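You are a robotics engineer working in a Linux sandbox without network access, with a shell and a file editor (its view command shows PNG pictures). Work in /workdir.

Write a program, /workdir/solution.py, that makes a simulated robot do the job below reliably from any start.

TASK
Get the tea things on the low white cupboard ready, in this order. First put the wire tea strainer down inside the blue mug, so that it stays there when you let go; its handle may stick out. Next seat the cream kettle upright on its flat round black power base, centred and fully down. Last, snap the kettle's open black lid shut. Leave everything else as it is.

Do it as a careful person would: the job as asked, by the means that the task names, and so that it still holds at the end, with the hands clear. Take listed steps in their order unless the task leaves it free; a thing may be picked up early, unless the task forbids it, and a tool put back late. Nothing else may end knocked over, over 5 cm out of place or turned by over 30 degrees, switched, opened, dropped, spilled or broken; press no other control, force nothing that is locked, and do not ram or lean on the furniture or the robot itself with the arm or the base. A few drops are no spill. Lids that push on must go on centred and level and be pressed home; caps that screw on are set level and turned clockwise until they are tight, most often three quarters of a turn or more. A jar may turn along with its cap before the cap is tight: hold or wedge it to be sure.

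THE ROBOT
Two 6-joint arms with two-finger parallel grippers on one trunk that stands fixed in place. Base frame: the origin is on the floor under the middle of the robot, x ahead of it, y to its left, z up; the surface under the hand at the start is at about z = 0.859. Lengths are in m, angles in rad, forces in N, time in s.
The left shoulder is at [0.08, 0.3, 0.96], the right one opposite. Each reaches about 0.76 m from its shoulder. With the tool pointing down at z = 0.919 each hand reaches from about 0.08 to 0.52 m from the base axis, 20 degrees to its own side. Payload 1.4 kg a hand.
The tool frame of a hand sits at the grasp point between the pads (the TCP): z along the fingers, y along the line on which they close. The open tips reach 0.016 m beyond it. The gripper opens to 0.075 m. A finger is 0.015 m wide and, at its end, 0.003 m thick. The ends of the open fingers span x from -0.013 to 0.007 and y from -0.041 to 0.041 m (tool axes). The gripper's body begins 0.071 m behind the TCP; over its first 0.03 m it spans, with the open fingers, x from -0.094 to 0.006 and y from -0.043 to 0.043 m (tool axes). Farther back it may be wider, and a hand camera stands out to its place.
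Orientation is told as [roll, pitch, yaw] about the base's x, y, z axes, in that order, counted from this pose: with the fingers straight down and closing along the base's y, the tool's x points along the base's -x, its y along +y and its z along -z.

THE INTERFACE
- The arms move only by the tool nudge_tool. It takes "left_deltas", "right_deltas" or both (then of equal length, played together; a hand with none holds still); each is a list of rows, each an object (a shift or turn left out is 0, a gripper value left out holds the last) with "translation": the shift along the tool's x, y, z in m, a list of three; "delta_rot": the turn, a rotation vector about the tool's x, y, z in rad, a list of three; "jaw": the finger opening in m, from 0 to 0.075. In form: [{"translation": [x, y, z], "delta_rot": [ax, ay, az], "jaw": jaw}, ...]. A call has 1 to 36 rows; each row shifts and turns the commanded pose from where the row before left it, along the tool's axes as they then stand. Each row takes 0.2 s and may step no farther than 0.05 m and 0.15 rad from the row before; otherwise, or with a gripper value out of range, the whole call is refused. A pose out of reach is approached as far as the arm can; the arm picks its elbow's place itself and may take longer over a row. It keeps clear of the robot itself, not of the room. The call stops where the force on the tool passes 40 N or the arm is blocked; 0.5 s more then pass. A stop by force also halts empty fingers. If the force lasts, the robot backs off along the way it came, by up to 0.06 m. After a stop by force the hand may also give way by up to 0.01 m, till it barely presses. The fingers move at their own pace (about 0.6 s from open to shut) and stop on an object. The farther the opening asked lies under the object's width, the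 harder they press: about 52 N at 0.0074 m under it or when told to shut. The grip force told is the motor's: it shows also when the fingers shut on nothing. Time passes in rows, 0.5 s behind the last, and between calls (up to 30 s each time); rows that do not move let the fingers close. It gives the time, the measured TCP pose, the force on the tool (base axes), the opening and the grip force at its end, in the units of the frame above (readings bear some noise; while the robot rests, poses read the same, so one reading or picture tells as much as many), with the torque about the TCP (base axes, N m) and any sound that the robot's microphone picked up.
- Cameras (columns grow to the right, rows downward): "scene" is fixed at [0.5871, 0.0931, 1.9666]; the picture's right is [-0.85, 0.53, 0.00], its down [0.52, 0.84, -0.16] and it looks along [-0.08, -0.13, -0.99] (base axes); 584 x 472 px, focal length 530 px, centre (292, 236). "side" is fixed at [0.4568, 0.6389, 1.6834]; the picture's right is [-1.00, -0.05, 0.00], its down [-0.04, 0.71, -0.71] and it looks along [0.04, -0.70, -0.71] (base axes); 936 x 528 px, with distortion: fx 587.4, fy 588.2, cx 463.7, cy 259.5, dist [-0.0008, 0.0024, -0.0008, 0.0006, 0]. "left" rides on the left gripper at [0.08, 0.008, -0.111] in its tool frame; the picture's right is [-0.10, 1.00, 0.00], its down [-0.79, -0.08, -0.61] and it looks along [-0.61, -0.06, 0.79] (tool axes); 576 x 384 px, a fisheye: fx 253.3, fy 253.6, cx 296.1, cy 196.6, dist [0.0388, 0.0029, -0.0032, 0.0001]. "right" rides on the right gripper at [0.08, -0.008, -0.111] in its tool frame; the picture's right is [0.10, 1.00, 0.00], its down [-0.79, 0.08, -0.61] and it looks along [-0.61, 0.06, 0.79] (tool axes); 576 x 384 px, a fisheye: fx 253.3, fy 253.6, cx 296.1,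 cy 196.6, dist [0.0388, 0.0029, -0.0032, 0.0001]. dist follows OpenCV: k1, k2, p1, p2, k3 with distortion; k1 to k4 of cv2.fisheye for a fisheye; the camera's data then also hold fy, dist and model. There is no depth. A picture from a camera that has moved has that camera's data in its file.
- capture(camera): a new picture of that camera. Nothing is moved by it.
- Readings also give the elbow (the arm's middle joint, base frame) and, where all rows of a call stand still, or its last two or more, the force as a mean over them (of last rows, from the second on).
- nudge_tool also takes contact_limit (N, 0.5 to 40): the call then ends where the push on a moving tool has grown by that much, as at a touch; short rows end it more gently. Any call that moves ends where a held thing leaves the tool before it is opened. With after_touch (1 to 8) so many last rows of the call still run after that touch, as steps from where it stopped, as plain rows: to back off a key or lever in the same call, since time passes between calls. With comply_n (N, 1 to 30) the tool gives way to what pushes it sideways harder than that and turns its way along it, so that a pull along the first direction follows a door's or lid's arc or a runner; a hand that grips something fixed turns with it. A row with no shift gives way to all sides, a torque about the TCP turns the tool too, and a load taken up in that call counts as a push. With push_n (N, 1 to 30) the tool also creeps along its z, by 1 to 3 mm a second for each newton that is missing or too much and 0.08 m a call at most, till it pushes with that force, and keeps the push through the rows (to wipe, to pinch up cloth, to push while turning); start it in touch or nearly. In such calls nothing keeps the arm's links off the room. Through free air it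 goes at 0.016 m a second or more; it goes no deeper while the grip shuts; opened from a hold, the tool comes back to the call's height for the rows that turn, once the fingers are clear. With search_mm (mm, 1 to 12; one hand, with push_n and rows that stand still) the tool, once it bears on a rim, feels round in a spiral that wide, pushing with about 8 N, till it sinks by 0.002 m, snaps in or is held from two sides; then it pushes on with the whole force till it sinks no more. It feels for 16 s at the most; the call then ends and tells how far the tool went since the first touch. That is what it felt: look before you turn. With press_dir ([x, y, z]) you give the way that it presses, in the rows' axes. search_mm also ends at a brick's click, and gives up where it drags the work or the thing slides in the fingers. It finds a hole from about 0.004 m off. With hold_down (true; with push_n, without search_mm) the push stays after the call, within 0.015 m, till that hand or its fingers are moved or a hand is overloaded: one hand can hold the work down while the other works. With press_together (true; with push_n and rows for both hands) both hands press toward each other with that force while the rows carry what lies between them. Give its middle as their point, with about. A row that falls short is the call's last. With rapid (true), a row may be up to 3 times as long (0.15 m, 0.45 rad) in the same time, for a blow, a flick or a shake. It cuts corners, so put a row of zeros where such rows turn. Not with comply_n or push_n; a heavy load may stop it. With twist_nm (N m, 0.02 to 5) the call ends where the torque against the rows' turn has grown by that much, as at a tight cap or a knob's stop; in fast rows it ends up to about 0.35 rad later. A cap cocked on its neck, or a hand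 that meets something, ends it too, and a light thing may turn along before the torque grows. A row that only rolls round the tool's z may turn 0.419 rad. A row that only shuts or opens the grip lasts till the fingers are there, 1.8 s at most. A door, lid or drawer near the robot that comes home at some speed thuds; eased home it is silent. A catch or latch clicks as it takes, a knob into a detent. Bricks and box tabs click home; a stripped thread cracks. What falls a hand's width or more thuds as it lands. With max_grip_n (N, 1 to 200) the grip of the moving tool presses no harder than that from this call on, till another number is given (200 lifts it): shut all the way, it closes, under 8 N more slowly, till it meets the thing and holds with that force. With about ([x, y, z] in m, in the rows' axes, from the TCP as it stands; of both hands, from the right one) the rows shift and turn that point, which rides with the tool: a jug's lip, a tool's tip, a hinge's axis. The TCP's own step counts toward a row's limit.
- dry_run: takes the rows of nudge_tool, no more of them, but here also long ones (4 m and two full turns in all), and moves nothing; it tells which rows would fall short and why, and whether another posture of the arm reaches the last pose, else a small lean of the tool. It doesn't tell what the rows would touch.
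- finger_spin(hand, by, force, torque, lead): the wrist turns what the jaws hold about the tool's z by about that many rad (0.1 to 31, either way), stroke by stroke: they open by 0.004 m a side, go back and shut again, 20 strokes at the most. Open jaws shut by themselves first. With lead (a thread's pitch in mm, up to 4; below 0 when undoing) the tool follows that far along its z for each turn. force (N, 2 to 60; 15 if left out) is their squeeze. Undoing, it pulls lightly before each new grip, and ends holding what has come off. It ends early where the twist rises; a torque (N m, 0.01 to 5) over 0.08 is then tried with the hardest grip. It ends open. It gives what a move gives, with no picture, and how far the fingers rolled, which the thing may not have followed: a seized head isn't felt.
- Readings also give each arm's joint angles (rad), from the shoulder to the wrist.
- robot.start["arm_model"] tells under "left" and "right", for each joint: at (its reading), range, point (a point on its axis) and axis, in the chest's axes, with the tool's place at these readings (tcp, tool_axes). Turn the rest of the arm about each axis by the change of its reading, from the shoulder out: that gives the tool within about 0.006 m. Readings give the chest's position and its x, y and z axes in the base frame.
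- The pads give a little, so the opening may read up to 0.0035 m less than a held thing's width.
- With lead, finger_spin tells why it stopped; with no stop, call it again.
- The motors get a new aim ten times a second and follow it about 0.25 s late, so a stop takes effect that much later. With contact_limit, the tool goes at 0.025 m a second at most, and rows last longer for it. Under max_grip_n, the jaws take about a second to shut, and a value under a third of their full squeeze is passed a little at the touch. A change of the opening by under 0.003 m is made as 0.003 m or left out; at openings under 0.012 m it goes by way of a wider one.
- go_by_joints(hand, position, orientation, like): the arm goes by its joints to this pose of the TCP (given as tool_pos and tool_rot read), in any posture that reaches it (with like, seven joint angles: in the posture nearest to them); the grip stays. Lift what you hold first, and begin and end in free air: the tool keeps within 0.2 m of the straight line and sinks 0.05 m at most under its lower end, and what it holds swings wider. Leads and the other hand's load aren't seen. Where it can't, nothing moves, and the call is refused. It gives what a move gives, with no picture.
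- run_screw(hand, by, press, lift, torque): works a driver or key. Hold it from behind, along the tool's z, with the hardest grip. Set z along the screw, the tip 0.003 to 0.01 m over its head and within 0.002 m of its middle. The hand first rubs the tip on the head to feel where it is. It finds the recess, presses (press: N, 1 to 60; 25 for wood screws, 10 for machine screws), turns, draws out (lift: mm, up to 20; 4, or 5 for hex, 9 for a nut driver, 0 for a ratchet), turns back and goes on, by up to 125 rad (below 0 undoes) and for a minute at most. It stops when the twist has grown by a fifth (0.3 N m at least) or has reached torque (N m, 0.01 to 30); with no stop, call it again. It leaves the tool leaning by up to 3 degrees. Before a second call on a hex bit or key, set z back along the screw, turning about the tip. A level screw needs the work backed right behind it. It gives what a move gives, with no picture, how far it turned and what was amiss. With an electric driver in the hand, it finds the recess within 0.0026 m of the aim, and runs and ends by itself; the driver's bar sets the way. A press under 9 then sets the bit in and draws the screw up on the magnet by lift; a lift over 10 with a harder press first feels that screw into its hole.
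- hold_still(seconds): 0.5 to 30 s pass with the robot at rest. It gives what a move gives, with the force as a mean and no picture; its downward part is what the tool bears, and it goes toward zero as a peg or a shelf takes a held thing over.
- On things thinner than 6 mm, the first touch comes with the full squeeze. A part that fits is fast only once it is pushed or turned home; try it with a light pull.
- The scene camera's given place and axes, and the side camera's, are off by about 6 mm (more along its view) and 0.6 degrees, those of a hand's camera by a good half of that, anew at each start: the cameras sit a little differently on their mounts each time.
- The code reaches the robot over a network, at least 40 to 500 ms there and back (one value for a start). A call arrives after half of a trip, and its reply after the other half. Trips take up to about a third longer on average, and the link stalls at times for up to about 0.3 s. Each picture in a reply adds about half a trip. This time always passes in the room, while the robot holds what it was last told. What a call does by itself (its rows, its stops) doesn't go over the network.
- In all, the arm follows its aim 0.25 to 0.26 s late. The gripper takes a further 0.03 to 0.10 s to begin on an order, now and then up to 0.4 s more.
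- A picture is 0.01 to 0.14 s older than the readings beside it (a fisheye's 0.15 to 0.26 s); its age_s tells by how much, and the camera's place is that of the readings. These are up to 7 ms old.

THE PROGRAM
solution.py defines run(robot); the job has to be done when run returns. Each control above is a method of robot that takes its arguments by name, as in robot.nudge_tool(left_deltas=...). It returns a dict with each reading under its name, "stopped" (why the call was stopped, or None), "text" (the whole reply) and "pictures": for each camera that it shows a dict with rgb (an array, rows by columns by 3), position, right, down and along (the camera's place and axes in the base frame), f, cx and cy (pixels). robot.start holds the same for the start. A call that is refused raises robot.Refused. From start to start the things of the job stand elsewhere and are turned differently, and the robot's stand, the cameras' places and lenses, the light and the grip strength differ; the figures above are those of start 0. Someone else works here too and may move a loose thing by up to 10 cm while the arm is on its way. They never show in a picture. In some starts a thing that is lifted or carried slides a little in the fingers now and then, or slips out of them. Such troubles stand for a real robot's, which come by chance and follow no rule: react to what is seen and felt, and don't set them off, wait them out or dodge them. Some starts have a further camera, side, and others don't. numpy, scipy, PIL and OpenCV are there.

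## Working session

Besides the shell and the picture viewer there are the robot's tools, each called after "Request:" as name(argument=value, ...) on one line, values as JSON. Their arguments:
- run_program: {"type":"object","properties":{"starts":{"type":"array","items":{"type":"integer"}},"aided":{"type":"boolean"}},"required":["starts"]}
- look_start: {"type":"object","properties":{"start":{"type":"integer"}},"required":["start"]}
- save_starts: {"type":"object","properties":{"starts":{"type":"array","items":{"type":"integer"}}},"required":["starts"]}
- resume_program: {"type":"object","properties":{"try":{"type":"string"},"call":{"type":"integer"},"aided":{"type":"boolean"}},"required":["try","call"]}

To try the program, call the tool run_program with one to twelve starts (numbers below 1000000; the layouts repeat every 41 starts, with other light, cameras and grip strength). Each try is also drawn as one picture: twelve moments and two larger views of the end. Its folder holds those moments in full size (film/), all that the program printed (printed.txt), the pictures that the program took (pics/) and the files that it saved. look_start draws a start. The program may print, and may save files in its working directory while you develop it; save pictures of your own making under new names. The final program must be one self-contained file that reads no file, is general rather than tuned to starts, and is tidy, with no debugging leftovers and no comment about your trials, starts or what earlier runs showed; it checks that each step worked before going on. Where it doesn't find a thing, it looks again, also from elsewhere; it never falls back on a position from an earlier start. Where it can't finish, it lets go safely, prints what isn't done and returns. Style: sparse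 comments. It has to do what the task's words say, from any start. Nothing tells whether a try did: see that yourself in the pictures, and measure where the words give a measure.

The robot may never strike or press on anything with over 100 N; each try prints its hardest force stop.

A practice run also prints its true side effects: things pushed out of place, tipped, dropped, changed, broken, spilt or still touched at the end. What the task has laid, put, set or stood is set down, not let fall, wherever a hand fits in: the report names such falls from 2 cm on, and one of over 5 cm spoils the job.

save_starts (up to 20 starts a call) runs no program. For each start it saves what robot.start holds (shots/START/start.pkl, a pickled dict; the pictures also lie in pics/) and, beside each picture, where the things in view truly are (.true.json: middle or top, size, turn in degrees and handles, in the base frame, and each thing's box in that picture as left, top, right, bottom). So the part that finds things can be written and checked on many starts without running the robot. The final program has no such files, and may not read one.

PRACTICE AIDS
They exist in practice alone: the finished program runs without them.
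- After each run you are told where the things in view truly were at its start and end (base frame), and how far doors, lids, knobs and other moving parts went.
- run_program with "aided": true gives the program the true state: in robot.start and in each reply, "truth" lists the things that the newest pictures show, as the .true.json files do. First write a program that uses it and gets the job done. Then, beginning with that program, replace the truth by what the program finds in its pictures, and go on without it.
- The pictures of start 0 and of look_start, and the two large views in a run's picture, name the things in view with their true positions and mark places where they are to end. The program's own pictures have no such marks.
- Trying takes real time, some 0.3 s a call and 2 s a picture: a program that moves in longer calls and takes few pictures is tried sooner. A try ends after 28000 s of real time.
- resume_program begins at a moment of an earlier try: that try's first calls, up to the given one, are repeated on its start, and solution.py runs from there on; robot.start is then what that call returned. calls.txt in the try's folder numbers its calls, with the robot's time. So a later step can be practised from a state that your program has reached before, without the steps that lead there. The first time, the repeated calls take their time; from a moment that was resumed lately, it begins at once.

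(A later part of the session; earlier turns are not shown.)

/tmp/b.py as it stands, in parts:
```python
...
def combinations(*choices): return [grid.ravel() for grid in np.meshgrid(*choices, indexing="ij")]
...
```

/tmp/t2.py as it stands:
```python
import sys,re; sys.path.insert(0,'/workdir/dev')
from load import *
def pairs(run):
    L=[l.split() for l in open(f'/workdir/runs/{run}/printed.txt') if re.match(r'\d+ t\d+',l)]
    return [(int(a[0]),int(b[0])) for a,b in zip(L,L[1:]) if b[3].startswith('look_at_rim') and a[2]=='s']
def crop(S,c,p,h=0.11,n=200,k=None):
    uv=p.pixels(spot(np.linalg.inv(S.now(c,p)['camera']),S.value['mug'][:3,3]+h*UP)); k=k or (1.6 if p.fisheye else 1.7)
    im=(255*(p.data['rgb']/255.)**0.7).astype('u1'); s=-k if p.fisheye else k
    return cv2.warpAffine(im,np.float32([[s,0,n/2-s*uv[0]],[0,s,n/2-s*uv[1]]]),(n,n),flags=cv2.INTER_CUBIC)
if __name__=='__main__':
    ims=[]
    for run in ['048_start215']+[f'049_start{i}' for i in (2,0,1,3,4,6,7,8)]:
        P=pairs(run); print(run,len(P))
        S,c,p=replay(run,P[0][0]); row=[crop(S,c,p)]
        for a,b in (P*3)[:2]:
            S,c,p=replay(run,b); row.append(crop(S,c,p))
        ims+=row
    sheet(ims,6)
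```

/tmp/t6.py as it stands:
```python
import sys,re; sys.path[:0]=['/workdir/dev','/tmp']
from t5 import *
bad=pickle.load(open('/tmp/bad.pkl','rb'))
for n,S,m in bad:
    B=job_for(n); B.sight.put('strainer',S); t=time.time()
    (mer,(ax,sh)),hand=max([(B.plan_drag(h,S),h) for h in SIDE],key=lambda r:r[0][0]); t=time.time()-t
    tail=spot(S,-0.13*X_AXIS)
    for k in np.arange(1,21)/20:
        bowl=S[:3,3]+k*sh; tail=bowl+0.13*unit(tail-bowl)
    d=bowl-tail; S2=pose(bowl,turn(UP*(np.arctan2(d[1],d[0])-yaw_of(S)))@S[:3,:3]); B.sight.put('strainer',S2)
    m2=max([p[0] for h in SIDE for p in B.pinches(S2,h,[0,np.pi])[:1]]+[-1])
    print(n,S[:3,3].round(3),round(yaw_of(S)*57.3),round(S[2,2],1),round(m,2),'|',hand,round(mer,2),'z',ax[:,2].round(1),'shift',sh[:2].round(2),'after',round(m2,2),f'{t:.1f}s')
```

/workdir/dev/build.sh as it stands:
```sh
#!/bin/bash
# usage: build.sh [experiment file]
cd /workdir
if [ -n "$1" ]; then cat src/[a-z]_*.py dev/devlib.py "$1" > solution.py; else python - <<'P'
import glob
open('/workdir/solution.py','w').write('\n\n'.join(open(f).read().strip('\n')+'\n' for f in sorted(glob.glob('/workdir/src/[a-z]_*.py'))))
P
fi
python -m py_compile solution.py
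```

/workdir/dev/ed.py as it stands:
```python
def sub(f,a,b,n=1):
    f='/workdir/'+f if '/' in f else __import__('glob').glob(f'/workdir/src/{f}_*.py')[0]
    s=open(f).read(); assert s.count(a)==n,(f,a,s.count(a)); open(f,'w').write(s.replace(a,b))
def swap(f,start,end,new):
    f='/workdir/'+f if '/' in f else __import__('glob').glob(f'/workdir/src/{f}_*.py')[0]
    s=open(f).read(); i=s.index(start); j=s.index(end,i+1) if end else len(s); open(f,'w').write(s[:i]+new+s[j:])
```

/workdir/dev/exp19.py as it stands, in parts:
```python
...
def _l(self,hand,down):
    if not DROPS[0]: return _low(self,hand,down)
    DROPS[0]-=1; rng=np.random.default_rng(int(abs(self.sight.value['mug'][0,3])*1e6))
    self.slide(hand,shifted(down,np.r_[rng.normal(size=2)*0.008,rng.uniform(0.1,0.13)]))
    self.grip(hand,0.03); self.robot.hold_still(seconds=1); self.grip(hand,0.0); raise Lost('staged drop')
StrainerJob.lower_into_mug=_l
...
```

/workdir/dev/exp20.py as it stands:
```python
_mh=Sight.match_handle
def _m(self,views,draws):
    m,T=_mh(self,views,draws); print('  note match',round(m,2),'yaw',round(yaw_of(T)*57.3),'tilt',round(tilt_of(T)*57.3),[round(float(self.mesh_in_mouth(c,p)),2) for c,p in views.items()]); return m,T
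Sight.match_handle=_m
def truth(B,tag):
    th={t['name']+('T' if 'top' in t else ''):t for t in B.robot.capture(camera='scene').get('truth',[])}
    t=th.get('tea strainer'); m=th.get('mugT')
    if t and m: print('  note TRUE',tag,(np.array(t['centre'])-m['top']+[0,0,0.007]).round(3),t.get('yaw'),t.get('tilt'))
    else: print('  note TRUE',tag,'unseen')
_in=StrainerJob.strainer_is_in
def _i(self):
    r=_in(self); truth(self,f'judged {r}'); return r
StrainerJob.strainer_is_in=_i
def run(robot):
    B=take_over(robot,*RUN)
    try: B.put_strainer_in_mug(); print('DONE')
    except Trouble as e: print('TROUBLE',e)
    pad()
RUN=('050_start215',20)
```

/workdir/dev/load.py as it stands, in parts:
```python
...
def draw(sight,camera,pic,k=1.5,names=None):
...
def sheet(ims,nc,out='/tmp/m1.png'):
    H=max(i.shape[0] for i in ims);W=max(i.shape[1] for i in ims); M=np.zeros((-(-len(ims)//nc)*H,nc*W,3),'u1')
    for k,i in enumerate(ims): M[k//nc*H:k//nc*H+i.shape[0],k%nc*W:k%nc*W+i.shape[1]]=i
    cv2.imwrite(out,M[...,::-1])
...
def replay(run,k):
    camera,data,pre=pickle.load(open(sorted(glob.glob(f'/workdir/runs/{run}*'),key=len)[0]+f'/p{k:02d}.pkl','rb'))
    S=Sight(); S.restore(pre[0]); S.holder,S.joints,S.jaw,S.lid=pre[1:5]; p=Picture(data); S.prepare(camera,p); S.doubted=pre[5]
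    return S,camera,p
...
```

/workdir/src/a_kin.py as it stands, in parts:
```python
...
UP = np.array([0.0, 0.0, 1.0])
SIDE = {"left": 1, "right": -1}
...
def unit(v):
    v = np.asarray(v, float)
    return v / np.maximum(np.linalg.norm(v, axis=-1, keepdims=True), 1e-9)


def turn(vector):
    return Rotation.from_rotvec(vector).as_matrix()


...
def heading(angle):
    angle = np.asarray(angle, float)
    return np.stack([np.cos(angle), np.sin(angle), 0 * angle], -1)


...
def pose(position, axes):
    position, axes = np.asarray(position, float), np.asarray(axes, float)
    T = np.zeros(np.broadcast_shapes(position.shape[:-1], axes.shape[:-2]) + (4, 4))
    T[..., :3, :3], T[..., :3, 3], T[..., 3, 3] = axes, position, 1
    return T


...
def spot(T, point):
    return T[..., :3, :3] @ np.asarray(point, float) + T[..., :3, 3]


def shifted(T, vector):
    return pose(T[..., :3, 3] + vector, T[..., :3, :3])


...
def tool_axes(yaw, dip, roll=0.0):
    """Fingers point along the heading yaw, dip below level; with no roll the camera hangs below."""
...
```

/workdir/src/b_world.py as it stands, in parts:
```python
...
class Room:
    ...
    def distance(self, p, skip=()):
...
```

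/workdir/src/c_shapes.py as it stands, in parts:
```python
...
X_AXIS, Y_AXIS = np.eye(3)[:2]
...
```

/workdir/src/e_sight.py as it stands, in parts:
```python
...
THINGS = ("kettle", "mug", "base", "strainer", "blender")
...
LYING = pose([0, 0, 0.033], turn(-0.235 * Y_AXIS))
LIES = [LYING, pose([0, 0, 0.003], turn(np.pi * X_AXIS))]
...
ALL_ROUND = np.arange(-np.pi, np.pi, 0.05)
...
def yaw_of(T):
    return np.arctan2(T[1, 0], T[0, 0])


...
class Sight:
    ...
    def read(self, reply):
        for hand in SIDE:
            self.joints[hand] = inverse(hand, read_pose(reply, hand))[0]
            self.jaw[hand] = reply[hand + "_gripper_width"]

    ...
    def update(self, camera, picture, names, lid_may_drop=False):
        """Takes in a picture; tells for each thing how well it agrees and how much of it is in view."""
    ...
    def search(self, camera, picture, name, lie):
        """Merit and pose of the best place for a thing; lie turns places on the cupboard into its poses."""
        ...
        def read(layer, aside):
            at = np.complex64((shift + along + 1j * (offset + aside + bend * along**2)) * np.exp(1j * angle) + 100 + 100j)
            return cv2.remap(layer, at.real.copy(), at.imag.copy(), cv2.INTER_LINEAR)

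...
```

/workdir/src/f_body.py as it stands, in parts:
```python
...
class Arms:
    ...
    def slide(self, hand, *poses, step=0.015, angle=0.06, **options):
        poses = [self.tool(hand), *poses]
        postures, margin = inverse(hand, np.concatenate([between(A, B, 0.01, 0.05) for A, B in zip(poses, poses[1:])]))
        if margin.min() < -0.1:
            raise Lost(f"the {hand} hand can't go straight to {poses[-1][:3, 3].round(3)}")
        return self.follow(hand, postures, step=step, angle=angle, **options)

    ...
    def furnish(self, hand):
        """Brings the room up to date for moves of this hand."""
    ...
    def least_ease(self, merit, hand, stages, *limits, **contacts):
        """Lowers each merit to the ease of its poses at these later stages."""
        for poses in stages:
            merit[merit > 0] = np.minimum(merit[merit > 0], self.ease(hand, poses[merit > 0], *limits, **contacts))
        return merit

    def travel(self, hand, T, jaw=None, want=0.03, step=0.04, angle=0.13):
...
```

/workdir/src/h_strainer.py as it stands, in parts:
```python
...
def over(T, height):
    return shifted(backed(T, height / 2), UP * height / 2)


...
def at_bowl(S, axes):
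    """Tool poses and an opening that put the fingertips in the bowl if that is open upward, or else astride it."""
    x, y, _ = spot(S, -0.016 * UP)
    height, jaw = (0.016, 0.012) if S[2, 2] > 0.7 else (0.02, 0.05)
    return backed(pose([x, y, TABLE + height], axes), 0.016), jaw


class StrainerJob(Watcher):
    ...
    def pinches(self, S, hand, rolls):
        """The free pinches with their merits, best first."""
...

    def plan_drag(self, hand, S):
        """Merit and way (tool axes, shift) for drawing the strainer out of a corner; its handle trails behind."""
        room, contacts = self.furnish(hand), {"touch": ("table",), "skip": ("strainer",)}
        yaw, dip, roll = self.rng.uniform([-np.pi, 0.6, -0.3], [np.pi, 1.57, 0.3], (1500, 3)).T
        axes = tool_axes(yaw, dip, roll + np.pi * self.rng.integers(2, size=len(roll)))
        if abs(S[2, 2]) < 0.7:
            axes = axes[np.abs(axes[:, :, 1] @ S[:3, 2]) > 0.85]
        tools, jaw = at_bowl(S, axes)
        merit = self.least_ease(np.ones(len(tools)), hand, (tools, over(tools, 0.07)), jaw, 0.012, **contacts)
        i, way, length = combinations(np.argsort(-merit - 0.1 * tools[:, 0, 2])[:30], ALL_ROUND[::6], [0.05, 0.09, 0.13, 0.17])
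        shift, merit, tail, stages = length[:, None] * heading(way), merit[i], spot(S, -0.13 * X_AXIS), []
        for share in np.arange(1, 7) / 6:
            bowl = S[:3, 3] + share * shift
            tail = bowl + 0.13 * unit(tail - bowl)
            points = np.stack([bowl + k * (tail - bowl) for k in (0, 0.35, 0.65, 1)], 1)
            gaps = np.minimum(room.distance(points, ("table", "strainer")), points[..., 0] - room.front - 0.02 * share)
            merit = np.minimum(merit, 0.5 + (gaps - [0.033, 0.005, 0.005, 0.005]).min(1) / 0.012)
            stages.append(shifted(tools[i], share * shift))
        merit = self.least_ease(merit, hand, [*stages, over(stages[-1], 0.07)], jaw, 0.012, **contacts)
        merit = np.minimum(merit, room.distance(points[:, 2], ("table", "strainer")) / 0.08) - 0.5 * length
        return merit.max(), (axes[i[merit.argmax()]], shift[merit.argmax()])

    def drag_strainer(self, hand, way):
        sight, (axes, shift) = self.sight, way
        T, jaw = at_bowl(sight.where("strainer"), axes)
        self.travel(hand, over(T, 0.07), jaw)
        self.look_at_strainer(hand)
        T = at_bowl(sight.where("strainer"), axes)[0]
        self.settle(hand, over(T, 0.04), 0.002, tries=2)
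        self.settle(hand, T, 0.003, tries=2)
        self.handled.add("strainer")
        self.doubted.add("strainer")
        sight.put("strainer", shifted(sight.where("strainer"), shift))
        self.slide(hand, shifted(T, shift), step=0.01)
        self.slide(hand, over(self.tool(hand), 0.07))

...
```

```bash
cd /workdir; grep -v '^ *\.$' runs/052_start215/printed.txt | cut -c1-150 | head -48
```

```text
1 t232 s strainer_is_in  DOUBT strainer
  note TRUE judged False [-0.058  0.126  0.024] 154.0 3
2 t232 s find  DOUBT strainer
3 t232 s find 
   pinch: drag left [ 0.75  0.08 -0.65] [ 0.04 -0.03 -0.  ]
4 t259 l drag_strainer ba100/2
5 t276 s strainer_is_in  DOUBT strainer
  note TRUE judged False [-0.027  0.096  0.024] 158.0 3
6 t276 s find  DOUBT strainer
7 t276 s find st57/10
   pinch: drag right [ 0.75  0.04 -0.66] [ 0.08 -0.04 -0.  ]
8 t296 r drag_strainer st57/10
9 t313 s strainer_is_in  DOUBT strainer
  note TRUE judged False [0.03  0.068 0.024] 159.0 3
10 t313 s find  DOUBT strainer
11 t313 s find 
   pinch: drag right [ 0.76  0.24 -0.61] [-0.09  0.03  0.  ]
12 t332 r drag_strainer 
Trying again: the strainer doesn't lie as it seemed to.
13 t338 s strainer_is_in 
  note TRUE judged False [0.03  0.068 0.024] 159.0 3
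   pinch: drag right [ 0.76  0.06 -0.65] [0.05 0.01 0.  ]
14 t347 r drag_strainer 
15 t363 s strainer_is_in  DOUBT strainer
  note TRUE judged False [0.055 0.074 0.024] 153.0 3
16 t363 s find  DOUBT strainer
17 t363 s find 
   pinch: drag right [ 0.76  0.03 -0.65] [-0.05 -0.   -0.  ]
18 t382 r drag_strainer 
19 t396 s strainer_is_in  DOUBT strainer
  note TRUE judged False [0.008 0.079 0.024] 158.0 3
20 t396 s find  DOUBT strainer
21 t396 s find 
   pinch: drag right [ 0.56  0.13 -0.82] [0.05 0.01 0.  ]
22 t415 r drag_strainer 
23 t428 s strainer_is_in  DOUBT strainer
  note TRUE judged False [0.042 0.085 0.024] 154.0 3
24 t428 s find  DOUBT strainer
25 t428 s find 
   pinch: drag right [ 0.72  0.18 -0.67] [-0.05 -0.   -0.  ]
26 t447 r drag_strainer 
27 t460 s strainer_is_in  DOUBT strainer
  note TRUE judged False [-0.003  0.068  0.024] 147.0 3
28 t460 s find  DOUBT strainer
29 t460 s find 
   pinch: drag left [ 0.8   0.04 -0.59] [-0.08  0.05  0.  ]
30 t482 l drag_strainer 
Trying again: the strainer doesn't lie as it seemed to.
```

```bash
cd /workdir; export OMP_NUM_THREADS=1; grep -v '^ *\.$' runs/052_start215/printed.txt | cut -c1-150 | tail -n +49 | grep -v "find\|TRUE" | head -30; python - <<'P'
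import sys; sys.path.insert(0,'dev')
from ed import *
swap('h','    def plan_drag(self','    def drag_strainer(','''    def plan_drag(self, hand, S):
        """Merit and way (tool axes, shift) for drawing the strainer out of a corner; its handle trails behind."""
        room, contacts = self.furnish(hand), {"touch": ("table",), "skip": ("strainer",)}
        yaw, dip, roll = self.rng.uniform([-np.pi, 0.6, -0.3], [np.pi, 1.57, 0.3], (1500, 3)).T
        axes = tool_axes(yaw, dip, roll + np.pi * self.rng.integers(2, size=len(roll)))
        tools, jaw = at_bowl(S, axes if abs(S[2, 2]) > 0.7 else axes[np.abs(axes[:, :, 1] @ S[:3, 2]) > 0.85])
        merit = self.least_ease(np.ones(len(tools)), hand, (tools, over(tools, 0.07)), jaw, 0.012, **contacts)
        good = np.argsort(-merit - 0.1 * tools[:, 0, 2])[:30]
        best = (-1.0, None)
        for way, length in zip(*combinations(ALL_ROUND[::6], [0.04, 0.07, 0.11, 0.16])):
            shifts, tail, gap = np.linspace(0, length, 7)[1:, None] * heading(way), spot(S, -0.13 * X_AXIS), 1.0
            for bowl in S[:3, 3] + shifts:
                tail = bowl + 0.13 * unit(tail - bowl)
                gap = min(gap, *room.distance(np.linspace(bowl, tail, 4), ("table", "strainer")) - [0.033, 0.005, 0.005, 0.005])
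            if gap < -0.004 or min(bowl[0] - 0.03, tail[0]) < room.front + 0.015:
                continue
            stages = [shifted(tools[good], shift) for shift in shifts]
            ease = self.least_ease(merit[good], hand, [*stages, over(stages[-1], 0.07)], jaw, 0.012, **contacts)
            if ease.max() > max(best[0] - 0.3, 0):
                end = pose(bowl, turn(UP * (np.arctan2(*(bowl - tail)[1::-1]) - yaw_of(S))) @ S[:3, :3])
                after = max([p[0] for either in SIDE for p in self.pinches(end, either, [0, np.pi])[:1]], default=-1)
                found = min(ease.max() + 0.3, 0.7 + gap / 0.01, after) - 0.5 * length
                best = max(best, (found, (tools[good[ease.argmax()], :3, :3], shifts[-1])), key=lambda b: b[0])
        return best

''')
s=open('/tmp/t6.py').read().replace("(mer,(ax,sh)),hand=max([(B.plan_drag(h,S),h) for h in SIDE],key=lambda r:r[0][0]); t=time.time()-t","(mer,w),hand=max([(B.plan_drag(h,S),h) for h in SIDE],key=lambda r:r[0][0]); t=time.time()-t\n    if w is None: print(n,'none'); continue\n    ax,sh=w").replace("for n,S,m in bad:","bad+=[(10,pose([0.504,-0.051,0.893],turn(UP*2.69)@LYING[:3,:3]),0)]\nfor n,S,m in bad:")
open('/tmp/t6.py','w').write(s)
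P
python /tmp/t6.py | cut -c1-140;  dev/build.sh dev/exp20.py
```

```text
31 t491 s strainer_is_in 
   pinch: drag left [ 0.78  0.01 -0.62] [-0.08  0.05  0.  ]
32 t500 l drag_strainer 
33 t517 s strainer_is_in  DOUBT strainer
   pinch: drag left [ 0.75 -0.22 -0.63] [ 0.02 -0.09 -0.  ]
36 t538 l drag_strainer ba100/4
37 t554 s strainer_is_in  DOUBT strainer
   pinch right [0.08 2.2  0.   3.14]
40 t572 r pick_strainer 
Trying again: the strainer doesn't lie as it seemed to.
41 t577 s strainer_is_in 
   pinch right [ 0.07  2.35 -0.17  3.14]
42 t584 r pick_strainer 
43 t588 r pick_strainer st61/10
44 t598 r pick_strainer ke51/3 mu33/2 st67/6 j16.8 in[ 33   1 -44]
Trying again: no free way for the right hand.
45 t622 s strainer_is_in  DOUBT strainer
   pinch right [0.07 1.75 0.34 3.14]
48 t644 r pick_strainer ba100/2
49 t651 r pick_strainer ba100/2
50 t661 r pick_strainer ba100/1 st77/7 j16.5 in[ 65   1 -15]
51 t669 r dip_strainer st77/6 j16.5 in[ 64   1 -15]
52 t676 r dip_strainer ba100/3 st80/6 j16.5 in[ 64   1 -16]
53 t694 r dip_strainer ba71/2
54 t701 s strainer_is_in mu40/10
DONE
0 none
0 [ 0.705 -0.161  0.893] 114 1.0 -1 | right 0.74 z [ 0.7  0.  -0.7] shift [-0.16 -0.  ] after 0.85 1.3s
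0 none
1 [ 0.47  -0.171  0.863] -130 -1.0 -1 | left 0.86 z [ 0.7 -0.3 -0.7] shift [-0.09 -0.06] after 0.91 2.1s
2 [ 0.526 -0.121  0.863] -166 -1.0 -1 | left 0.83 z [ 0.8 -0.1 -0.6] shift [-0.09 -0.06] after 0.88 1.4s
2 [ 0.539 -0.146  0.893] 144 1.0 -0.19 | left 0.83 z [ 0.7 -0.3 -0.7] shift [-0.11 -0.  ] after 0.88 1.7s
3 [ 0.487 -0.113  0.893] 140 1.0 -0.09 | left 0.76 z [ 0.8 -0.1 -0.7] shift [-0.06 -0.04] after 0.79 1.5s
4 [ 0.464 -0.179  0.893] -114 1.0 -0.06 | left 0.86 z [ 0.7 -0.3 -0.7] shift [-0.04  0.1 ] after 0.91 1.8s
4 [ 0.479 -0.205  0.893] -101 1.0 -0.12 | left 0.83 z [ 0.6 -0.4 -0.6] shift [-0.03  0.06] after 0.86 1.4s
6 none
6 [ 0.504 -0.276  0.863] -175 -1.0 -0.08 | right 0.82 z [ 0.8 -0.1 -0.6] shift [-0.03  0.06] after 0.85 1.2s
6 none
7 [ 0.52  -0.136  0.893] 147 1.0 -1 | left 0.76 z [ 0.7 -0.3 -0.7] shift [-0.07 -0.  ] after 0.79 1.3s
7 [ 0.496 -0.118  0.893] 147 1.0 -1 | left 0.82 z [ 0.8 -0.1 -0.7] shift [-0.07 -0.  ] after 0.85 1.9s
9 none
9 [ 0.445 -0.166  0.893] 70 1.0 -0.11 | left 0.92 z [ 0.8 -0.1 -0.7] shift [-0.04  0.1 ] after 0.97 3.0s
10 [ 0.531 -0.225  0.893] -117 1.0 -1 | right 0.77 z [ 0.8 -0.1 -0.6] shift [-0.04  0.1 ] after 0.8 1.0s
11 none
13 [ 0.503 -0.361  0.893] 99 1.0 -0.02 | right 0.84 z [ 0.8 -0.1 -0.6] shift [-0.03  0.06] after 0.88 1.0s
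17 [ 0.487 -0.108  0.893] -156 1.0 -1 | left 0.86 z [ 0.6 -0.4 -0.6] shift [-0.06 -0.15] after 0.94 1.8s
17 [ 0.529 -0.119  0.893] -150 1.0 -1 | right 0.83 z [ 0.7  0.  -0.7] shift [-0.1  -0.13] after 0.91 1.5s
18 [ 0.478 -0.159  0.893] -163 1.0 -1 | left 0.82 z [ 0.7 -0.3 -0.7] shift [-0.04  0.05] after 0.85 1.7s
19 [ 0.391 -0.132  0.893] 154 1.0 -1 | left 0.75 z [ 0.8  0.1 -0.7] shift [-0.02  0.04] after 0.77 1.7s
10 [ 0.504 -0.051  0.893] 154 1.0 0 | left 0.79 z [ 0.7  0.  -0.7] shift [-0.03 -0.07] after 0.82 1.0s
```

```bash
cd /workdir; export OMP_NUM_THREADS=1; python - <<'P'
s=open('/workdir/dev/exp19.py').read()
s=s.replace("""    self.slide(hand,shifted(down,np.r_[rng.normal(size=2)*0.008,rng.uniform(0.1,0.13)]))
""","""    if MODE=='mug': self.slide(hand,shifted(down,np.r_[rng.normal(size=2)*0.012,rng.uniform(0.1,0.13)]))
    else:
        for k in range(50):
            T=shifted(down,0.13*UP+rng.uniform(0.3,0.8)*(self.picked_at-down)[:3,3]*[1,1,0]+rng.normal(size=3)*[0.025,0.025,0])
            if self.ease(hand,T[None],0.035,skip=('strainer',),load=self.load[hand])[0]>0.4: break
        self.travel(hand,T)
""")+"MODE='mug'\n"
open('/workdir/dev/exp19.py','w').write(s)
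P
dev/build.sh dev/exp19.py; cat > dev/brief.sh <<'P'
#!/bin/bash
for d in /workdir/runs/$1*/; do echo "== $(basename $d)"; grep -E 'note|Trying|TROUBLE|DONE|pinch|!!|hangs|Error|Stopped|While' $d/printed.txt | grep -v 'heard: click$' | sed 's/array(//g; s/  */ /g; s/Trying again: //; s/note //' | cut -c1-${2:-70} | head -${3:-24} | paste -sd'|'; done
P
chmod +x dev/brief.sh
```

```text
(no output)
```

Request:
run_program(starts=[0,2,3,4,7,8], aided=true)

```text
start 0: the program ran to its end; ended at 79 s after 41 calls; force stops 0; side effects: none; picture: runs/053_start0/film.png
truly, at the start (base frame, m): tea strainer middle [0.49, -0.18, 0.884], turned -90.0 degrees; mug top [0.749, -0.082, 0.867], turned 44.0 degrees; kettle middle [0.569, 0.02, 0.958], turned -180.0 degrees; kettle base top [0.679, 0.255, 0.877], turned 139.0 degrees; kettle lid middle [0.547, 0.019, 1.116], turned to 81.9 degrees (shut 0.0, open 82.0); blender speed dial middle [0.527, -0.34, 0.945], turned to 0.0 degrees (shut 0.0, open 120.0); right cupboard door middle [0.417, -0.294, 0.67], turned to 0.0 degrees (shut 0.0, open 108.0); blender middle [0.62, -0.34, 0.935], turned -90.0 degrees; kettle switch middle [0.545, 0.117, 0.882], turned to -0.0 degrees (shut 0.0, open 14.0); blender drive middle [0.62, -0.34, 1.006], turned to 0.0 degrees (shut 0.0, open 180.0); left cupboard door middle [0.417, 0.154, 0.67], turned to 0.0 degrees (shut 0.0, open 108.0); kettle base middle [0.679, 0.255, 0.871], turned 139.0 degrees; blender jug middle [0.62, -0.365, 1.113], turned -90.0 degrees; kettle base cord middle [0.734, 0.12, 0.918]; blender lid middle [0.62, -0.34, 1.222], turned -90.0 degrees; blender cord middle [0.812, -0.24, 0.889]
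truly, at the end (base frame, m): tea strainer middle [0.768, -0.093, 0.949], turned 138.0 degrees; mug top [0.749, -0.082, 0.867], turned 44.0 degrees; kettle middle [0.569, 0.02, 0.958], turned -180.0 degrees; kettle base top [0.679, 0.255, 0.877], turned 139.0 degrees; kettle lid middle [0.547, 0.019, 1.116], turned to 81.9 degrees (shut 0.0, open 82.0); blender speed dial middle [0.527, -0.34, 0.945], turned to 0.0 degrees (shut 0.0, open 120.0); blender jug middle [0.62, -0.365, 1.113], turned -90.0 degrees; blender lid middle [0.62, -0.34, 1.222], turned -90.0 degrees; blender drive middle [0.62, -0.34, 1.006], turned to 0.0 degrees (shut 0.0, open 180.0); blender middle [0.62, -0.34, 0.935], turned -90.0 degrees
truly, parts that move: kettle lid turns from 0 (shut) to 82 (open) degrees: 81.9 at the start, 81.9 to 81.9 on the way, 81.9 at the end; blender speed dial turns from 0 (shut) to 120 (open) degrees: 0 at the start, 0 to 0 on the way, 0 at the end; right cupboard door turns from 0 (shut) to 108 (open) degrees: 0 at the start, 0 to 0 on the way, 0 at the end; kettle switch turns from 0 (shut) to 14 (open) degrees: -0 at the start, -0 to -0 on the way, -0 at the end; blender drive turns from 0 (shut) to 180 (open) degrees: 0 at the start, 0 to 0 on the way, 0 at the end; left cupboard door turns from 0 (shut) to 108 (open) degrees: 0 at the start, 0 to 0 on the way, 0 at the end
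                                                                                                                                                                                                                                                                                                                                                                                                                                                                                                                                                                                                                                                                                                                                                                                                                                                                                                                                                                                                                                                                                                                                                                                                                                                                                                                                                                                                                                                                                                                                                                                                                                                                                                                                                                                                                                                                                                                                                                                                                                                                                                                                                                                                                                                                                                                                                                                                                                                                                                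                                                                                                  .

start 2: the program ran to its end; ended at 1336 s after 264 calls; force stops 0; side effects: none; picture: runs/053_start2/film.png
truly, at the start (base frame, m): tea strainer middle [0.454, -0.141, 0.884], turned 173.0 degrees; mug top [0.622, -0.15, 0.867], turned 2.0 degrees; kettle middle [0.519, 0.02, 0.958], turned -180.0 degrees; kettle base top [0.716, 0.159, 0.877], turned -14.0 degrees; kettle lid middle [0.497, 0.019, 1.116], turned to 81.9 degrees (shut 0.0, open 82.0); blender speed dial middle [0.477, -0.34, 0.945], turned to 0.0 degrees (shut 0.0, open 120.0); kettle switch middle [0.495, 0.117, 0.882], turned to -0.0 degrees (shut 0.0, open 14.0); right cupboard door middle [0.367, -0.294, 0.67], turned to 0.0 degrees (shut 0.0, open 108.0); left cupboard door middle [0.367, 0.154, 0.67], turned to 0.0 degrees (shut 0.0, open 108.0); blender middle [0.57, -0.34, 0.935], turned -90.0 degrees; blender jug middle [0.57, -0.365, 1.113], turned -90.0 degrees; kettle base middle [0.716, 0.159, 0.871], turned -14.0 degrees; mug middle [0.64, -0.149, 0.907], turned 2.0 degrees; blender lid middle [0.57, -0.34, 1.222], turned -90.0 degrees; kettle base cord middle [0.812, 0.154, 0.897]
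truly, at the end (base frame, m): tea strainer middle [0.731, -0.059, 0.884], turned -154.0 degrees; mug top [0.622, -0.15, 0.867], turned 2.0 degrees; kettle middle [0.519, 0.02, 0.958], turned -180.0 degrees; kettle base top [0.716, 0.159, 0.877], turned -14.0 degrees; kettle lid middle [0.497, 0.019, 1.116], turned to 81.9 degrees (shut 0.0, open 82.0); blender speed dial middle [0.477, -0.34, 0.945], turned to 0.0 degrees (shut 0.0, open 120.0); blender jug middle [0.57, -0.365, 1.113], turned -90.0 degrees; blender lid middle [0.57, -0.34, 1.222], turned -90.0 degrees; blender middle [0.57, -0.34, 0.935], turned -90.0 degrees; kettle switch middle [0.495, 0.117, 0.882], turned to -0.0 degrees (shut 0.0, open 14.0)
truly, parts that move: kettle lid turns from 0 (shut) to 82 (open) degrees: 81.9 at the start, 81.9 to 81.9 on the way, 81.9 at the end; blender speed dial turns from 0 (shut) to 120 (open) degrees: 0 at the start, 0 to 0 on the way, 0 at the end; kettle switch turns from 0 (shut) to 14 (open) degrees: -0 at the start, -0 to -0 on the way, -0 at the end; right cupboard door turns from 0 (shut) to 108 (open) degrees: 0 at the start, 0 to 0 on the way, 0 at the end; left cupboard door turns from 0 (shut) to 108 (open) degrees: 0 at the start, 0 to 0 on the way, 0 at the end
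                                                                                                                                                                                                                                                                                                                                                                                                                                                                                                                                                                                                                                                                                                                                                                                                                                                                                                                                                                                                                                                                                                                                                                                                                                                                                                                                                                                                                                                                                                                                                                                                                                                                                                                                                                                                                                                                                                                                                                                                                                                                                                                                                                                                                                                                                                                                                                                                                                                                                                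                                                                                                  .

start 3: the program ran to its end; ended at 88 s after 39 calls; force stops 0; side effects: none; picture: runs/053_start3/film.png
truly, at the start (base frame, m): tea strainer middle [0.422, -0.2, 0.884], turned -85.0 degrees; mug top [0.603, -0.118, 0.867], turned -180.0 degrees; kettle middle [0.501, 0.049, 0.958], turned 164.0 degrees; kettle base top [0.641, 0.319, 0.877], turned -73.0 degrees; kettle lid middle [0.48, 0.054, 1.116], turned to 81.9 degrees (shut 0.0, open 82.0); blender speed dial middle [0.477, -0.29, 0.945], turned to 0.0 degrees (shut 0.0, open 120.0); kettle switch middle [0.504, 0.148, 0.882], turned to -0.0 degrees (shut 0.0, open 14.0); right cupboard door middle [0.367, -0.244, 0.67], turned to 0.0 degrees (shut 0.0, open 108.0); left cupboard door middle [0.367, 0.204, 0.67], turned to 0.0 degrees (shut 0.0, open 108.0); kettle base middle [0.641, 0.319, 0.871], turned -73.0 degrees; blender middle [0.57, -0.29, 0.935], turned -90.0 degrees; blender jug middle [0.57, -0.315, 1.113], turned -90.0 degrees; mug middle [0.585, -0.118, 0.907], turned -180.0 degrees; kettle base cord middle [0.794, 0.212, 0.896]; blender lid middle [0.57, -0.29, 1.222], turned -90.0 degrees
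truly, at the end (base frame, m): tea strainer middle [0.624, -0.127, 0.949], turned 143.0 degrees; mug top [0.603, -0.118, 0.867], turned -180.0 degrees; kettle middle [0.501, 0.049, 0.958], turned 164.0 degrees; kettle base top [0.641, 0.319, 0.877], turned -73.0 degrees; kettle lid middle [0.48, 0.054, 1.116], turned to 81.9 degrees (shut 0.0, open 82.0); blender speed dial middle [0.477, -0.29, 0.945], turned to 0.0 degrees (shut 0.0, open 120.0); blender jug middle [0.57, -0.315, 1.113], turned -90.0 degrees; blender lid middle [0.57, -0.29, 1.222], turned -90.0 degrees; blender middle [0.57, -0.29, 0.935], turned -90.0 degrees; kettle switch middle [0.504, 0.148, 0.882], turned to -0.0 degrees (shut 0.0, open 14.0); kettle base middle [0.641, 0.319, 0.871], turned -73.0 degrees
truly, parts that move: kettle lid turns from 0 (shut) to 82 (open) degrees: 81.9 at the start, 81.9 to 81.9 on the way, 81.9 at the end; blender speed dial turns from 0 (shut) to 120 (open) degrees: 0 at the start, 0 to 0 on the way, 0 at the end; kettle switch turns from 0 (shut) to 14 (open) degrees: -0 at the start, -0 to -0 on the way, -0 at the end; right cupboard door turns from 0 (shut) to 108 (open) degrees: 0 at the start, 0 to 0 on the way, 0 at the end; left cupboard door turns from 0 (shut) to 108 (open) degrees: 0 at the start, 0 to 0 on the way, 0 at the end
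                                                                                                                                                                                                                                                                                                                                                                                                                                                                                                                                                                                                                                                                                                                                                                                                                                                                                                                                                                                                                                                                                                                                                                                                                                                                                                                                                                                                                                                                                                                                                                                                                                                                                                                                                                                                                                                                                                                                                                                                                                                                                                                                                                                                                                                                                                                                                                                                                                                                                                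                                                                                                  .

start 4: the program ran to its end; ended at 68 s after 36 calls; force stops 0; side effects: none; picture: runs/053_start4/film.png
truly, at the start (base frame, m): tea strainer middle [0.44, -0.13, 0.884], turned -90.0 degrees; mug top [0.584, -0.143, 0.867], turned 175.0 degrees; kettle middle [0.5, 0.096, 0.958], turned -180.0 degrees; kettle base top [0.616, 0.291, 0.877], turned 178.0 degrees; kettle lid middle [0.478, 0.095, 1.116], turned to 81.9 degrees (shut 0.0, open 82.0); kettle switch middle [0.476, 0.193, 0.882], turned to -0.0 degrees (shut 0.0, open 14.0); blender speed dial middle [0.477, -0.29, 0.945], turned to 0.0 degrees (shut 0.0, open 120.0); kettle base middle [0.616, 0.291, 0.871], turned 178.0 degrees; right cupboard door middle [0.367, -0.244, 0.67], turned to 0.0 degrees (shut 0.0, open 108.0); left cupboard door middle [0.367, 0.204, 0.67], turned to 0.0 degrees (shut 0.0, open 108.0); blender middle [0.57, -0.29, 0.935], turned -90.0 degrees; mug middle [0.566, -0.141, 0.907], turned 175.0 degrees; blender jug middle [0.57, -0.315, 1.113], turned -90.0 degrees; kettle base cord middle [0.71, 0.133, 0.899]; blender lid middle [0.57, -0.29, 1.222], turned -90.0 degrees
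truly, at the end (base frame, m): tea strainer middle [0.589, -0.164, 0.949], turned 88.0 degrees; mug top [0.584, -0.143, 0.867], turned 175.0 degrees; kettle middle [0.5, 0.096, 0.958], turned -180.0 degrees; kettle base top [0.616, 0.291, 0.877], turned 178.0 degrees; kettle lid middle [0.478, 0.095, 1.116], turned to 81.9 degrees (shut 0.0, open 82.0); blender speed dial middle [0.477, -0.29, 0.945], turned to 0.0 degrees (shut 0.0, open 120.0); blender jug middle [0.57, -0.315, 1.113], turned -90.0 degrees; blender lid middle [0.57, -0.29, 1.222], turned -90.0 degrees; blender middle [0.57, -0.29, 0.935], turned -90.0 degrees; kettle switch middle [0.476, 0.193, 0.882], turned to -0.0 degrees (shut 0.0, open 14.0); kettle base middle [0.616, 0.291, 0.871], turned 178.0 degrees
truly, parts that move: kettle lid turns from 0 (shut) to 82 (open) degrees: 81.9 at the start, 81.9 to 81.9 on the way, 81.9 at the end; kettle switch turns from 0 (shut) to 14 (open) degrees: -0 at the start, -0 to -0 on the way, -0 at the end; blender speed dial turns from 0 (shut) to 120 (open) degrees: 0 at the start, 0 to 0 on the way, 0 at the end; right cupboard door turns from 0 (shut) to 108 (open) degrees: 0 at the start, 0 to 0 on the way, 0 at the end; left cupboard door turns from 0 (shut) to 108 (open) degrees: 0 at the start, 0 to 0 on the way, 0 at the end
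                                                                                                                                                                                                                                                                                                                                                                                                                                                                                                                                                                                                                                                                                                                                                                                                                                                                                                                                                                                                                                                                                                                                                                                                                                                                                                                                                                                                                                                                                                                                                                                                                                                                                                                                                                                                                                                                                                                                                                                                                                                                                                                                                                                                                                                                                                                                                                                                                                                                                                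                                                                                                  .

start 7: the program ran to its end; ended at 91 s after 40 calls; force stops 0; side effects: none; picture: runs/053_start7/film.png
truly, at the start (base frame, m): tea strainer middle [0.44, -0.13, 0.884], turned -90.0 degrees; mug top [0.593, -0.114, 0.867], turned 155.0 degrees; kettle middle [0.519, 0.07, 0.958], turned -180.0 degrees; kettle base top [0.702, 0.293, 0.877], turned 133.0 degrees; kettle lid middle [0.497, 0.069, 1.116], turned to 81.9 degrees (shut 0.0, open 82.0); kettle switch middle [0.495, 0.167, 0.882], turned to -0.0 degrees (shut 0.0, open 14.0); blender speed dial middle [0.477, -0.29, 0.945], turned to 0.0 degrees (shut 0.0, open 120.0); right cupboard door middle [0.367, -0.244, 0.67], turned to 0.0 degrees (shut 0.0, open 108.0); left cupboard door middle [0.367, 0.204, 0.67], turned to 0.0 degrees (shut 0.0, open 108.0); blender middle [0.57, -0.29, 0.935], turned -90.0 degrees; blender drive middle [0.57, -0.29, 1.006], turned to 0.0 degrees (shut 0.0, open 180.0); kettle base middle [0.702, 0.293, 0.871], turned 133.0 degrees; blender jug middle [0.57, -0.315, 1.113], turned -90.0 degrees; mug middle [0.577, -0.106, 0.907], turned 155.0 degrees; kettle base cord middle [0.712, 0.156, 0.902]; blender lid middle [0.57, -0.29, 1.222], turned -90.0 degrees
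truly, at the end (base frame, m): tea strainer middle [0.705, -0.061, 0.884], turned -120.0 degrees; mug top [0.593, -0.114, 0.867], turned 155.0 degrees; kettle middle [0.519, 0.07, 0.958], turned -180.0 degrees; kettle base top [0.702, 0.293, 0.877], turned 133.0 degrees; kettle lid middle [0.497, 0.069, 1.116], turned to 81.9 degrees (shut 0.0, open 82.0); blender speed dial middle [0.477, -0.29, 0.945], turned to 0.0 degrees (shut 0.0, open 120.0); blender jug middle [0.57, -0.315, 1.113], turned -90.0 degrees; blender lid middle [0.57, -0.29, 1.222], turned -90.0 degrees; blender drive middle [0.57, -0.29, 1.006], turned to 0.0 degrees (shut 0.0, open 180.0); blender middle [0.57, -0.29, 0.935], turned -90.0 degrees; kettle switch middle [0.495, 0.167, 0.882], turned to -0.0 degrees (shut 0.0, open 14.0)
truly, parts that move: kettle lid turns from 0 (shut) to 82 (open) degrees: 81.9 at the start, 81.9 to 81.9 on the way, 81.9 at the end; kettle switch turns from 0 (shut) to 14 (open) degrees: -0 at the start, -0 to -0 on the way, -0 at the end; blender speed dial turns from 0 (shut) to 120 (open) degrees: 0 at the start, 0 to 0 on the way, 0 at the end; right cupboard door turns from 0 (shut) to 108 (open) degrees: 0 at the start, 0 to 0 on the way, 0 at the end; left cupboard door turns from 0 (shut) to 108 (open) degrees: 0 at the start, 0 to 0 on the way, 0 at the end; blender drive turns from 0 (shut) to 180 (open) degrees: 0 at the start, 0 to 0 on the way, 0 at the end
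                                                                                                                                                                                                                                                                                                                                                                                                                                                                                                                                                                                                                                                                                                                                                                                                                                                                                                                                                                                                                                                                                                                                                                                                                                                                                                                                                                                                                                                                                                                                                                                                                                                                                                                                                                                                                                                                                                                                                                                                                                                                                                                                                                                                                                                                                                                                                                                                                                                                                                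                                                                                                  .

start 8: the program ran to its end; ended at 173 s after 74 calls; force stops 0; side effects: none; picture: runs/053_start8/film.png
truly, at the start (base frame, m): tea strainer middle [0.44, -0.23, 0.884], turned -90.0 degrees; mug top [0.645, -0.188, 0.867], turned 172.0 degrees; kettle middle [0.519, -0.03, 0.958], turned -180.0 degrees; kettle base top [0.609, 0.233, 0.877], turned -138.0 degrees; kettle lid middle [0.497, -0.031, 1.116], turned to 81.9 degrees (shut 0.0, open 82.0); blender speed dial middle [0.477, -0.39, 0.945], turned to 0.0 degrees (shut 0.0, open 120.0); kettle base middle [0.609, 0.233, 0.871], turned -138.0 degrees; right cupboard door middle [0.367, -0.344, 0.67], turned to 0.0 degrees (shut 0.0, open 108.0); kettle switch middle [0.495, 0.067, 0.882], turned to -0.0 degrees (shut 0.0, open 14.0); blender middle [0.57, -0.39, 0.935], turned -90.0 degrees; left cupboard door middle [0.367, 0.104, 0.67], turned to 0.0 degrees (shut 0.0, open 108.0); blender jug middle [0.57, -0.415, 1.113], turned -90.0 degrees; mug middle [0.627, -0.186, 0.907], turned 172.0 degrees; kettle base cord middle [0.752, 0.057, 0.889]; blender lid middle [0.57, -0.39, 1.222], turned -90.0 degrees
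truly, at the end (base frame, m): tea strainer middle [0.663, -0.177, 0.952], turned -143.0 degrees; mug top [0.646, -0.188, 0.867], turned 173.0 degrees; kettle middle [0.519, -0.03, 0.958], turned -180.0 degrees; kettle base top [0.609, 0.233, 0.877], turned -138.0 degrees; kettle lid middle [0.497, -0.031, 1.116], turned to 81.9 degrees (shut 0.0, open 82.0); blender speed dial middle [0.477, -0.39, 0.945], turned to 0.0 degrees (shut 0.0, open 120.0); blender jug middle [0.57, -0.415, 1.113], turned -90.0 degrees; blender lid middle [0.57, -0.39, 1.222], turned -90.0 degrees; blender middle [0.57, -0.39, 0.935], turned -90.0 degrees
truly, parts that move: kettle lid turns from 0 (shut) to 82 (open) degrees: 81.9 at the start, 81.9 to 81.9 on the way, 81.9 at the end; blender speed dial turns from 0 (shut) to 120 (open) degrees: 0 at the start, 0 to 0 on the way, 0 at the end; right cupboard door turns from 0 (shut) to 108 (open) degrees: 0 at the start, 0 to 0 on the way, 0 at the end; kettle switch turns from 0 (shut) to 14 (open) degrees: -0 at the start, -0 to -0 on the way, -0 at the end; left cupboard door turns from 0 (shut) to 108 (open) degrees: 0 at the start, 0 to 0 on the way, 0 at the end
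                                                                                                                                                                                                                                                                                                                                                                                                                                                                                                                                                                                                                                                                                                                                                                                                                                                                                                                                                                                                                                                                                                                                                                                                                                                                                                                                                                                                                                                                                                                                                                                                                                                                                                                                                                                                                                                                                                                                                                                                                                                                                                                                                                                                                                                                                                                                                                                                                                                                                                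                                                                                                  .
```

```bash
cd /workdir; dev/brief.sh 053
```

```text
== 053_start0
 pinch right [0.09 1.75 0. 3.14]|staged drop.| match 0.17 yaw -56 tilt 25 [1.0, 0.4]| match 0.52 yaw 150 tilt 64 [1.0, 0.4]| TRUE judged True [ 0.019 -0.011 0.089] 138.0 78|DONE
== 053_start2
 pinch right [0.08 1.75 0. 3.14]|staged drop.| TRUE judged False [0.109 0.091 0.024] -154.0 3|can't find the strainer.| TRUE judged False [0.109 0.091 0.024] -154.0 3|the strainer is out of reach.| TRUE judged False [0.109 0.091 0.024] -154.0 3|can't find the strainer.| TRUE judged False [0.109 0.091 0.024] -154.0 3|the strainer is out of reach.| TRUE judged False [0.109 0.091 0.024] -154.0 3|can't find the strainer.| TRUE judged False [0.109 0.091 0.024] -154.0 3|can't find the strainer.| TRUE judged False [0.109 0.091 0.024] -154.0 3|can't find the strainer.| TRUE judged False [0.109 0.091 0.024] -154.0 3|can't find the strainer.| TRUE judged False [0.109 0.091 0.024] -154.0 3|can't find the strainer.| TRUE judged False [0.109 0.091 0.024] -154.0 3|the strainer is out of reach.| TRUE judged False [0.109 0.091 0.024] -154.0 3|can't find the strainer.
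== 053_start3
 pinch right [0.08 1.45 0. 3.14]|staged drop.| match 0.25 yaw -90 tilt 13 [0.88, 0.32]| match 0.53 yaw 168 tilt 116 [0.88, 0.32]| TRUE judged True [ 0.021 -0.009 0.089] 143.0 85|DONE
== 053_start4
 pinch right [0.08 1.75 0. 3.14]|staged drop.| match 0.39 yaw 120 tilt 17 [0.98, 0.28]| match 0.51 yaw 109 tilt 63 [0.98, 0.28]| TRUE judged True [ 0.005 -0.021 0.089] 88.0 84|DONE
== 053_start7
 pinch right [0.08 1.75 0. 3.14]|staged drop.| match 0.27 yaw 111 tilt 20 [0.58, 0.0]| match 0.32 yaw -44 tilt 52 [0.58, 0.0]| TRUE judged True [0.112 0.053 0.024] -120.0 3|DONE
== 053_start8
 pinch right [0.08 1.75 0. 3.14]|the strainer doesn't lie as it seemed to.| pinch right [0.08 2.05 0. 0. ]| TRUE judged False [-0.231 -0.047 0.024] 86.0 3| pinch right [0.08 1.75 0. 3.14]|the strainer doesn't lie as it seemed to.| TRUE judged False [-0.231 -0.047 0.024] 86.0 3| pinch right [0.08 1.75 0. 3.14]|staged drop.| match 0.37 yaw -153 tilt 4 [0.98, 0.2]| match 0.7 yaw -152 tilt 59 [0.98, 0.2]| TRUE judged True [0.017 0.011 0.092] -143.0 72|DONE
```

```bash
cd /workdir; export OMP_NUM_THREADS=1; grep -v '^ *\.$' runs/053_start7/printed.txt | cut -c1-130 | tail -12; grep -v '^ *\.$' runs/053_start2/printed.txt | cut -c1-130 | sed -n 5,32p
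```

```text
5 t26 r pick_strainer ba91/2
6 t32 r pick_strainer 
7 t40 r pick_strainer st96/6 j16.8 in[ 75   0 -25]
8 t56 r dip_strainer st100/6 j16.8 in[ 76   0 -25]
9 t60 r dip_strainer st100/6 j16.8 in[ 76  -1 -26]
Trying again: staged drop.
10 t80 s strainer_is_in  DOUBT strainer
11 t86 r look_at_rim  DOUBT strainer
  note match 0.27 yaw 111 tilt 20 [0.58, 0.0]
  note match 0.32 yaw -44 tilt 52 [0.58, 0.0]
  note TRUE judged True [0.112 0.053 0.024] -120.0 3
DONE
8 t41 r dip_strainer st96/6 j17.2 in[ 77  -1 -23]
9 t45 r dip_strainer st94/6 j16.8 in[ 78  -1 -23]
Trying again: staged drop.
10 t59 s strainer_is_in  DOUBT strainer
  note TRUE judged False [0.109 0.091 0.024] -154.0 3
11 t59 s find  DOUBT strainer
12 t59 s find  DOUBT strainer
13 t59 s find  DOUBT strainer
14 t59 s find  DOUBT strainer
15 t81 r find  DOUBT strainer
16 t81 r find  DOUBT strainer
17 t97 l find  DOUBT strainer
18 t97 l find  DOUBT strainer
19 t112 s find  DOUBT strainer
20 t112 s find  DOUBT strainer
Trying again: can't find the strainer.
21 t112 s strainer_is_in  DOUBT strainer
  note TRUE judged False [0.109 0.091 0.024] -154.0 3
22 t112 s find  DOUBT strainer
23 t112 s find st54/10
Trying again: the strainer is out of reach.
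24 t112 s strainer_is_in  DOUBT strainer
  note TRUE judged False [0.109 0.091 0.024] -154.0 3
25 t112 s find  DOUBT strainer
26 t112 s find  DOUBT strainer
27 t112 s find  DOUBT strainer
28 t112 s find  DOUBT strainer
29 t170 r find  DOUBT strainer
```

```bash
cd /workdir; export OMP_NUM_THREADS=1; cat > /tmp/t8.py <<'P'
import sys,re; sys.path[:0]=['/workdir/dev','/tmp']
from load import *
from t2 import crop
ims=[]
for run,k in (('053_start7',10),('053_start7',11),('053_start2',10),('053_start2',15),('053_start2',17)):
    S,c,p=replay(run,k); ims.append(crop(S,c,p,0.05,400,1.8))
S,c,p=replay('053_start2',11); S.update(c,p,[n for n in THINGS if n not in S.doubted])
for lie in LIES:
    m,T=S.search(c,p,'strainer',lambda T:T@lie); print(round(m,2),T[:3,3].round(3),round(yaw_of(T)*57.3))
S.value['strainer']=S.search(c,p,'strainer',lambda T:T@LYING)[1]
ims.append(cv2.resize(draw(S,c,p,1.0,['strainer']),(495,400))[:,:400])
sheet(ims,3)
P
python /tmp/t8.py
```

```text
0.47 [ 0.68  -0.081  0.893] -153
0.5 [ 0.686 -0.087  0.863] -148
0.43 [ 0.681 -0.07   0.894] -155
0.42 [ 0.676 -0.078  0.894] -151
```

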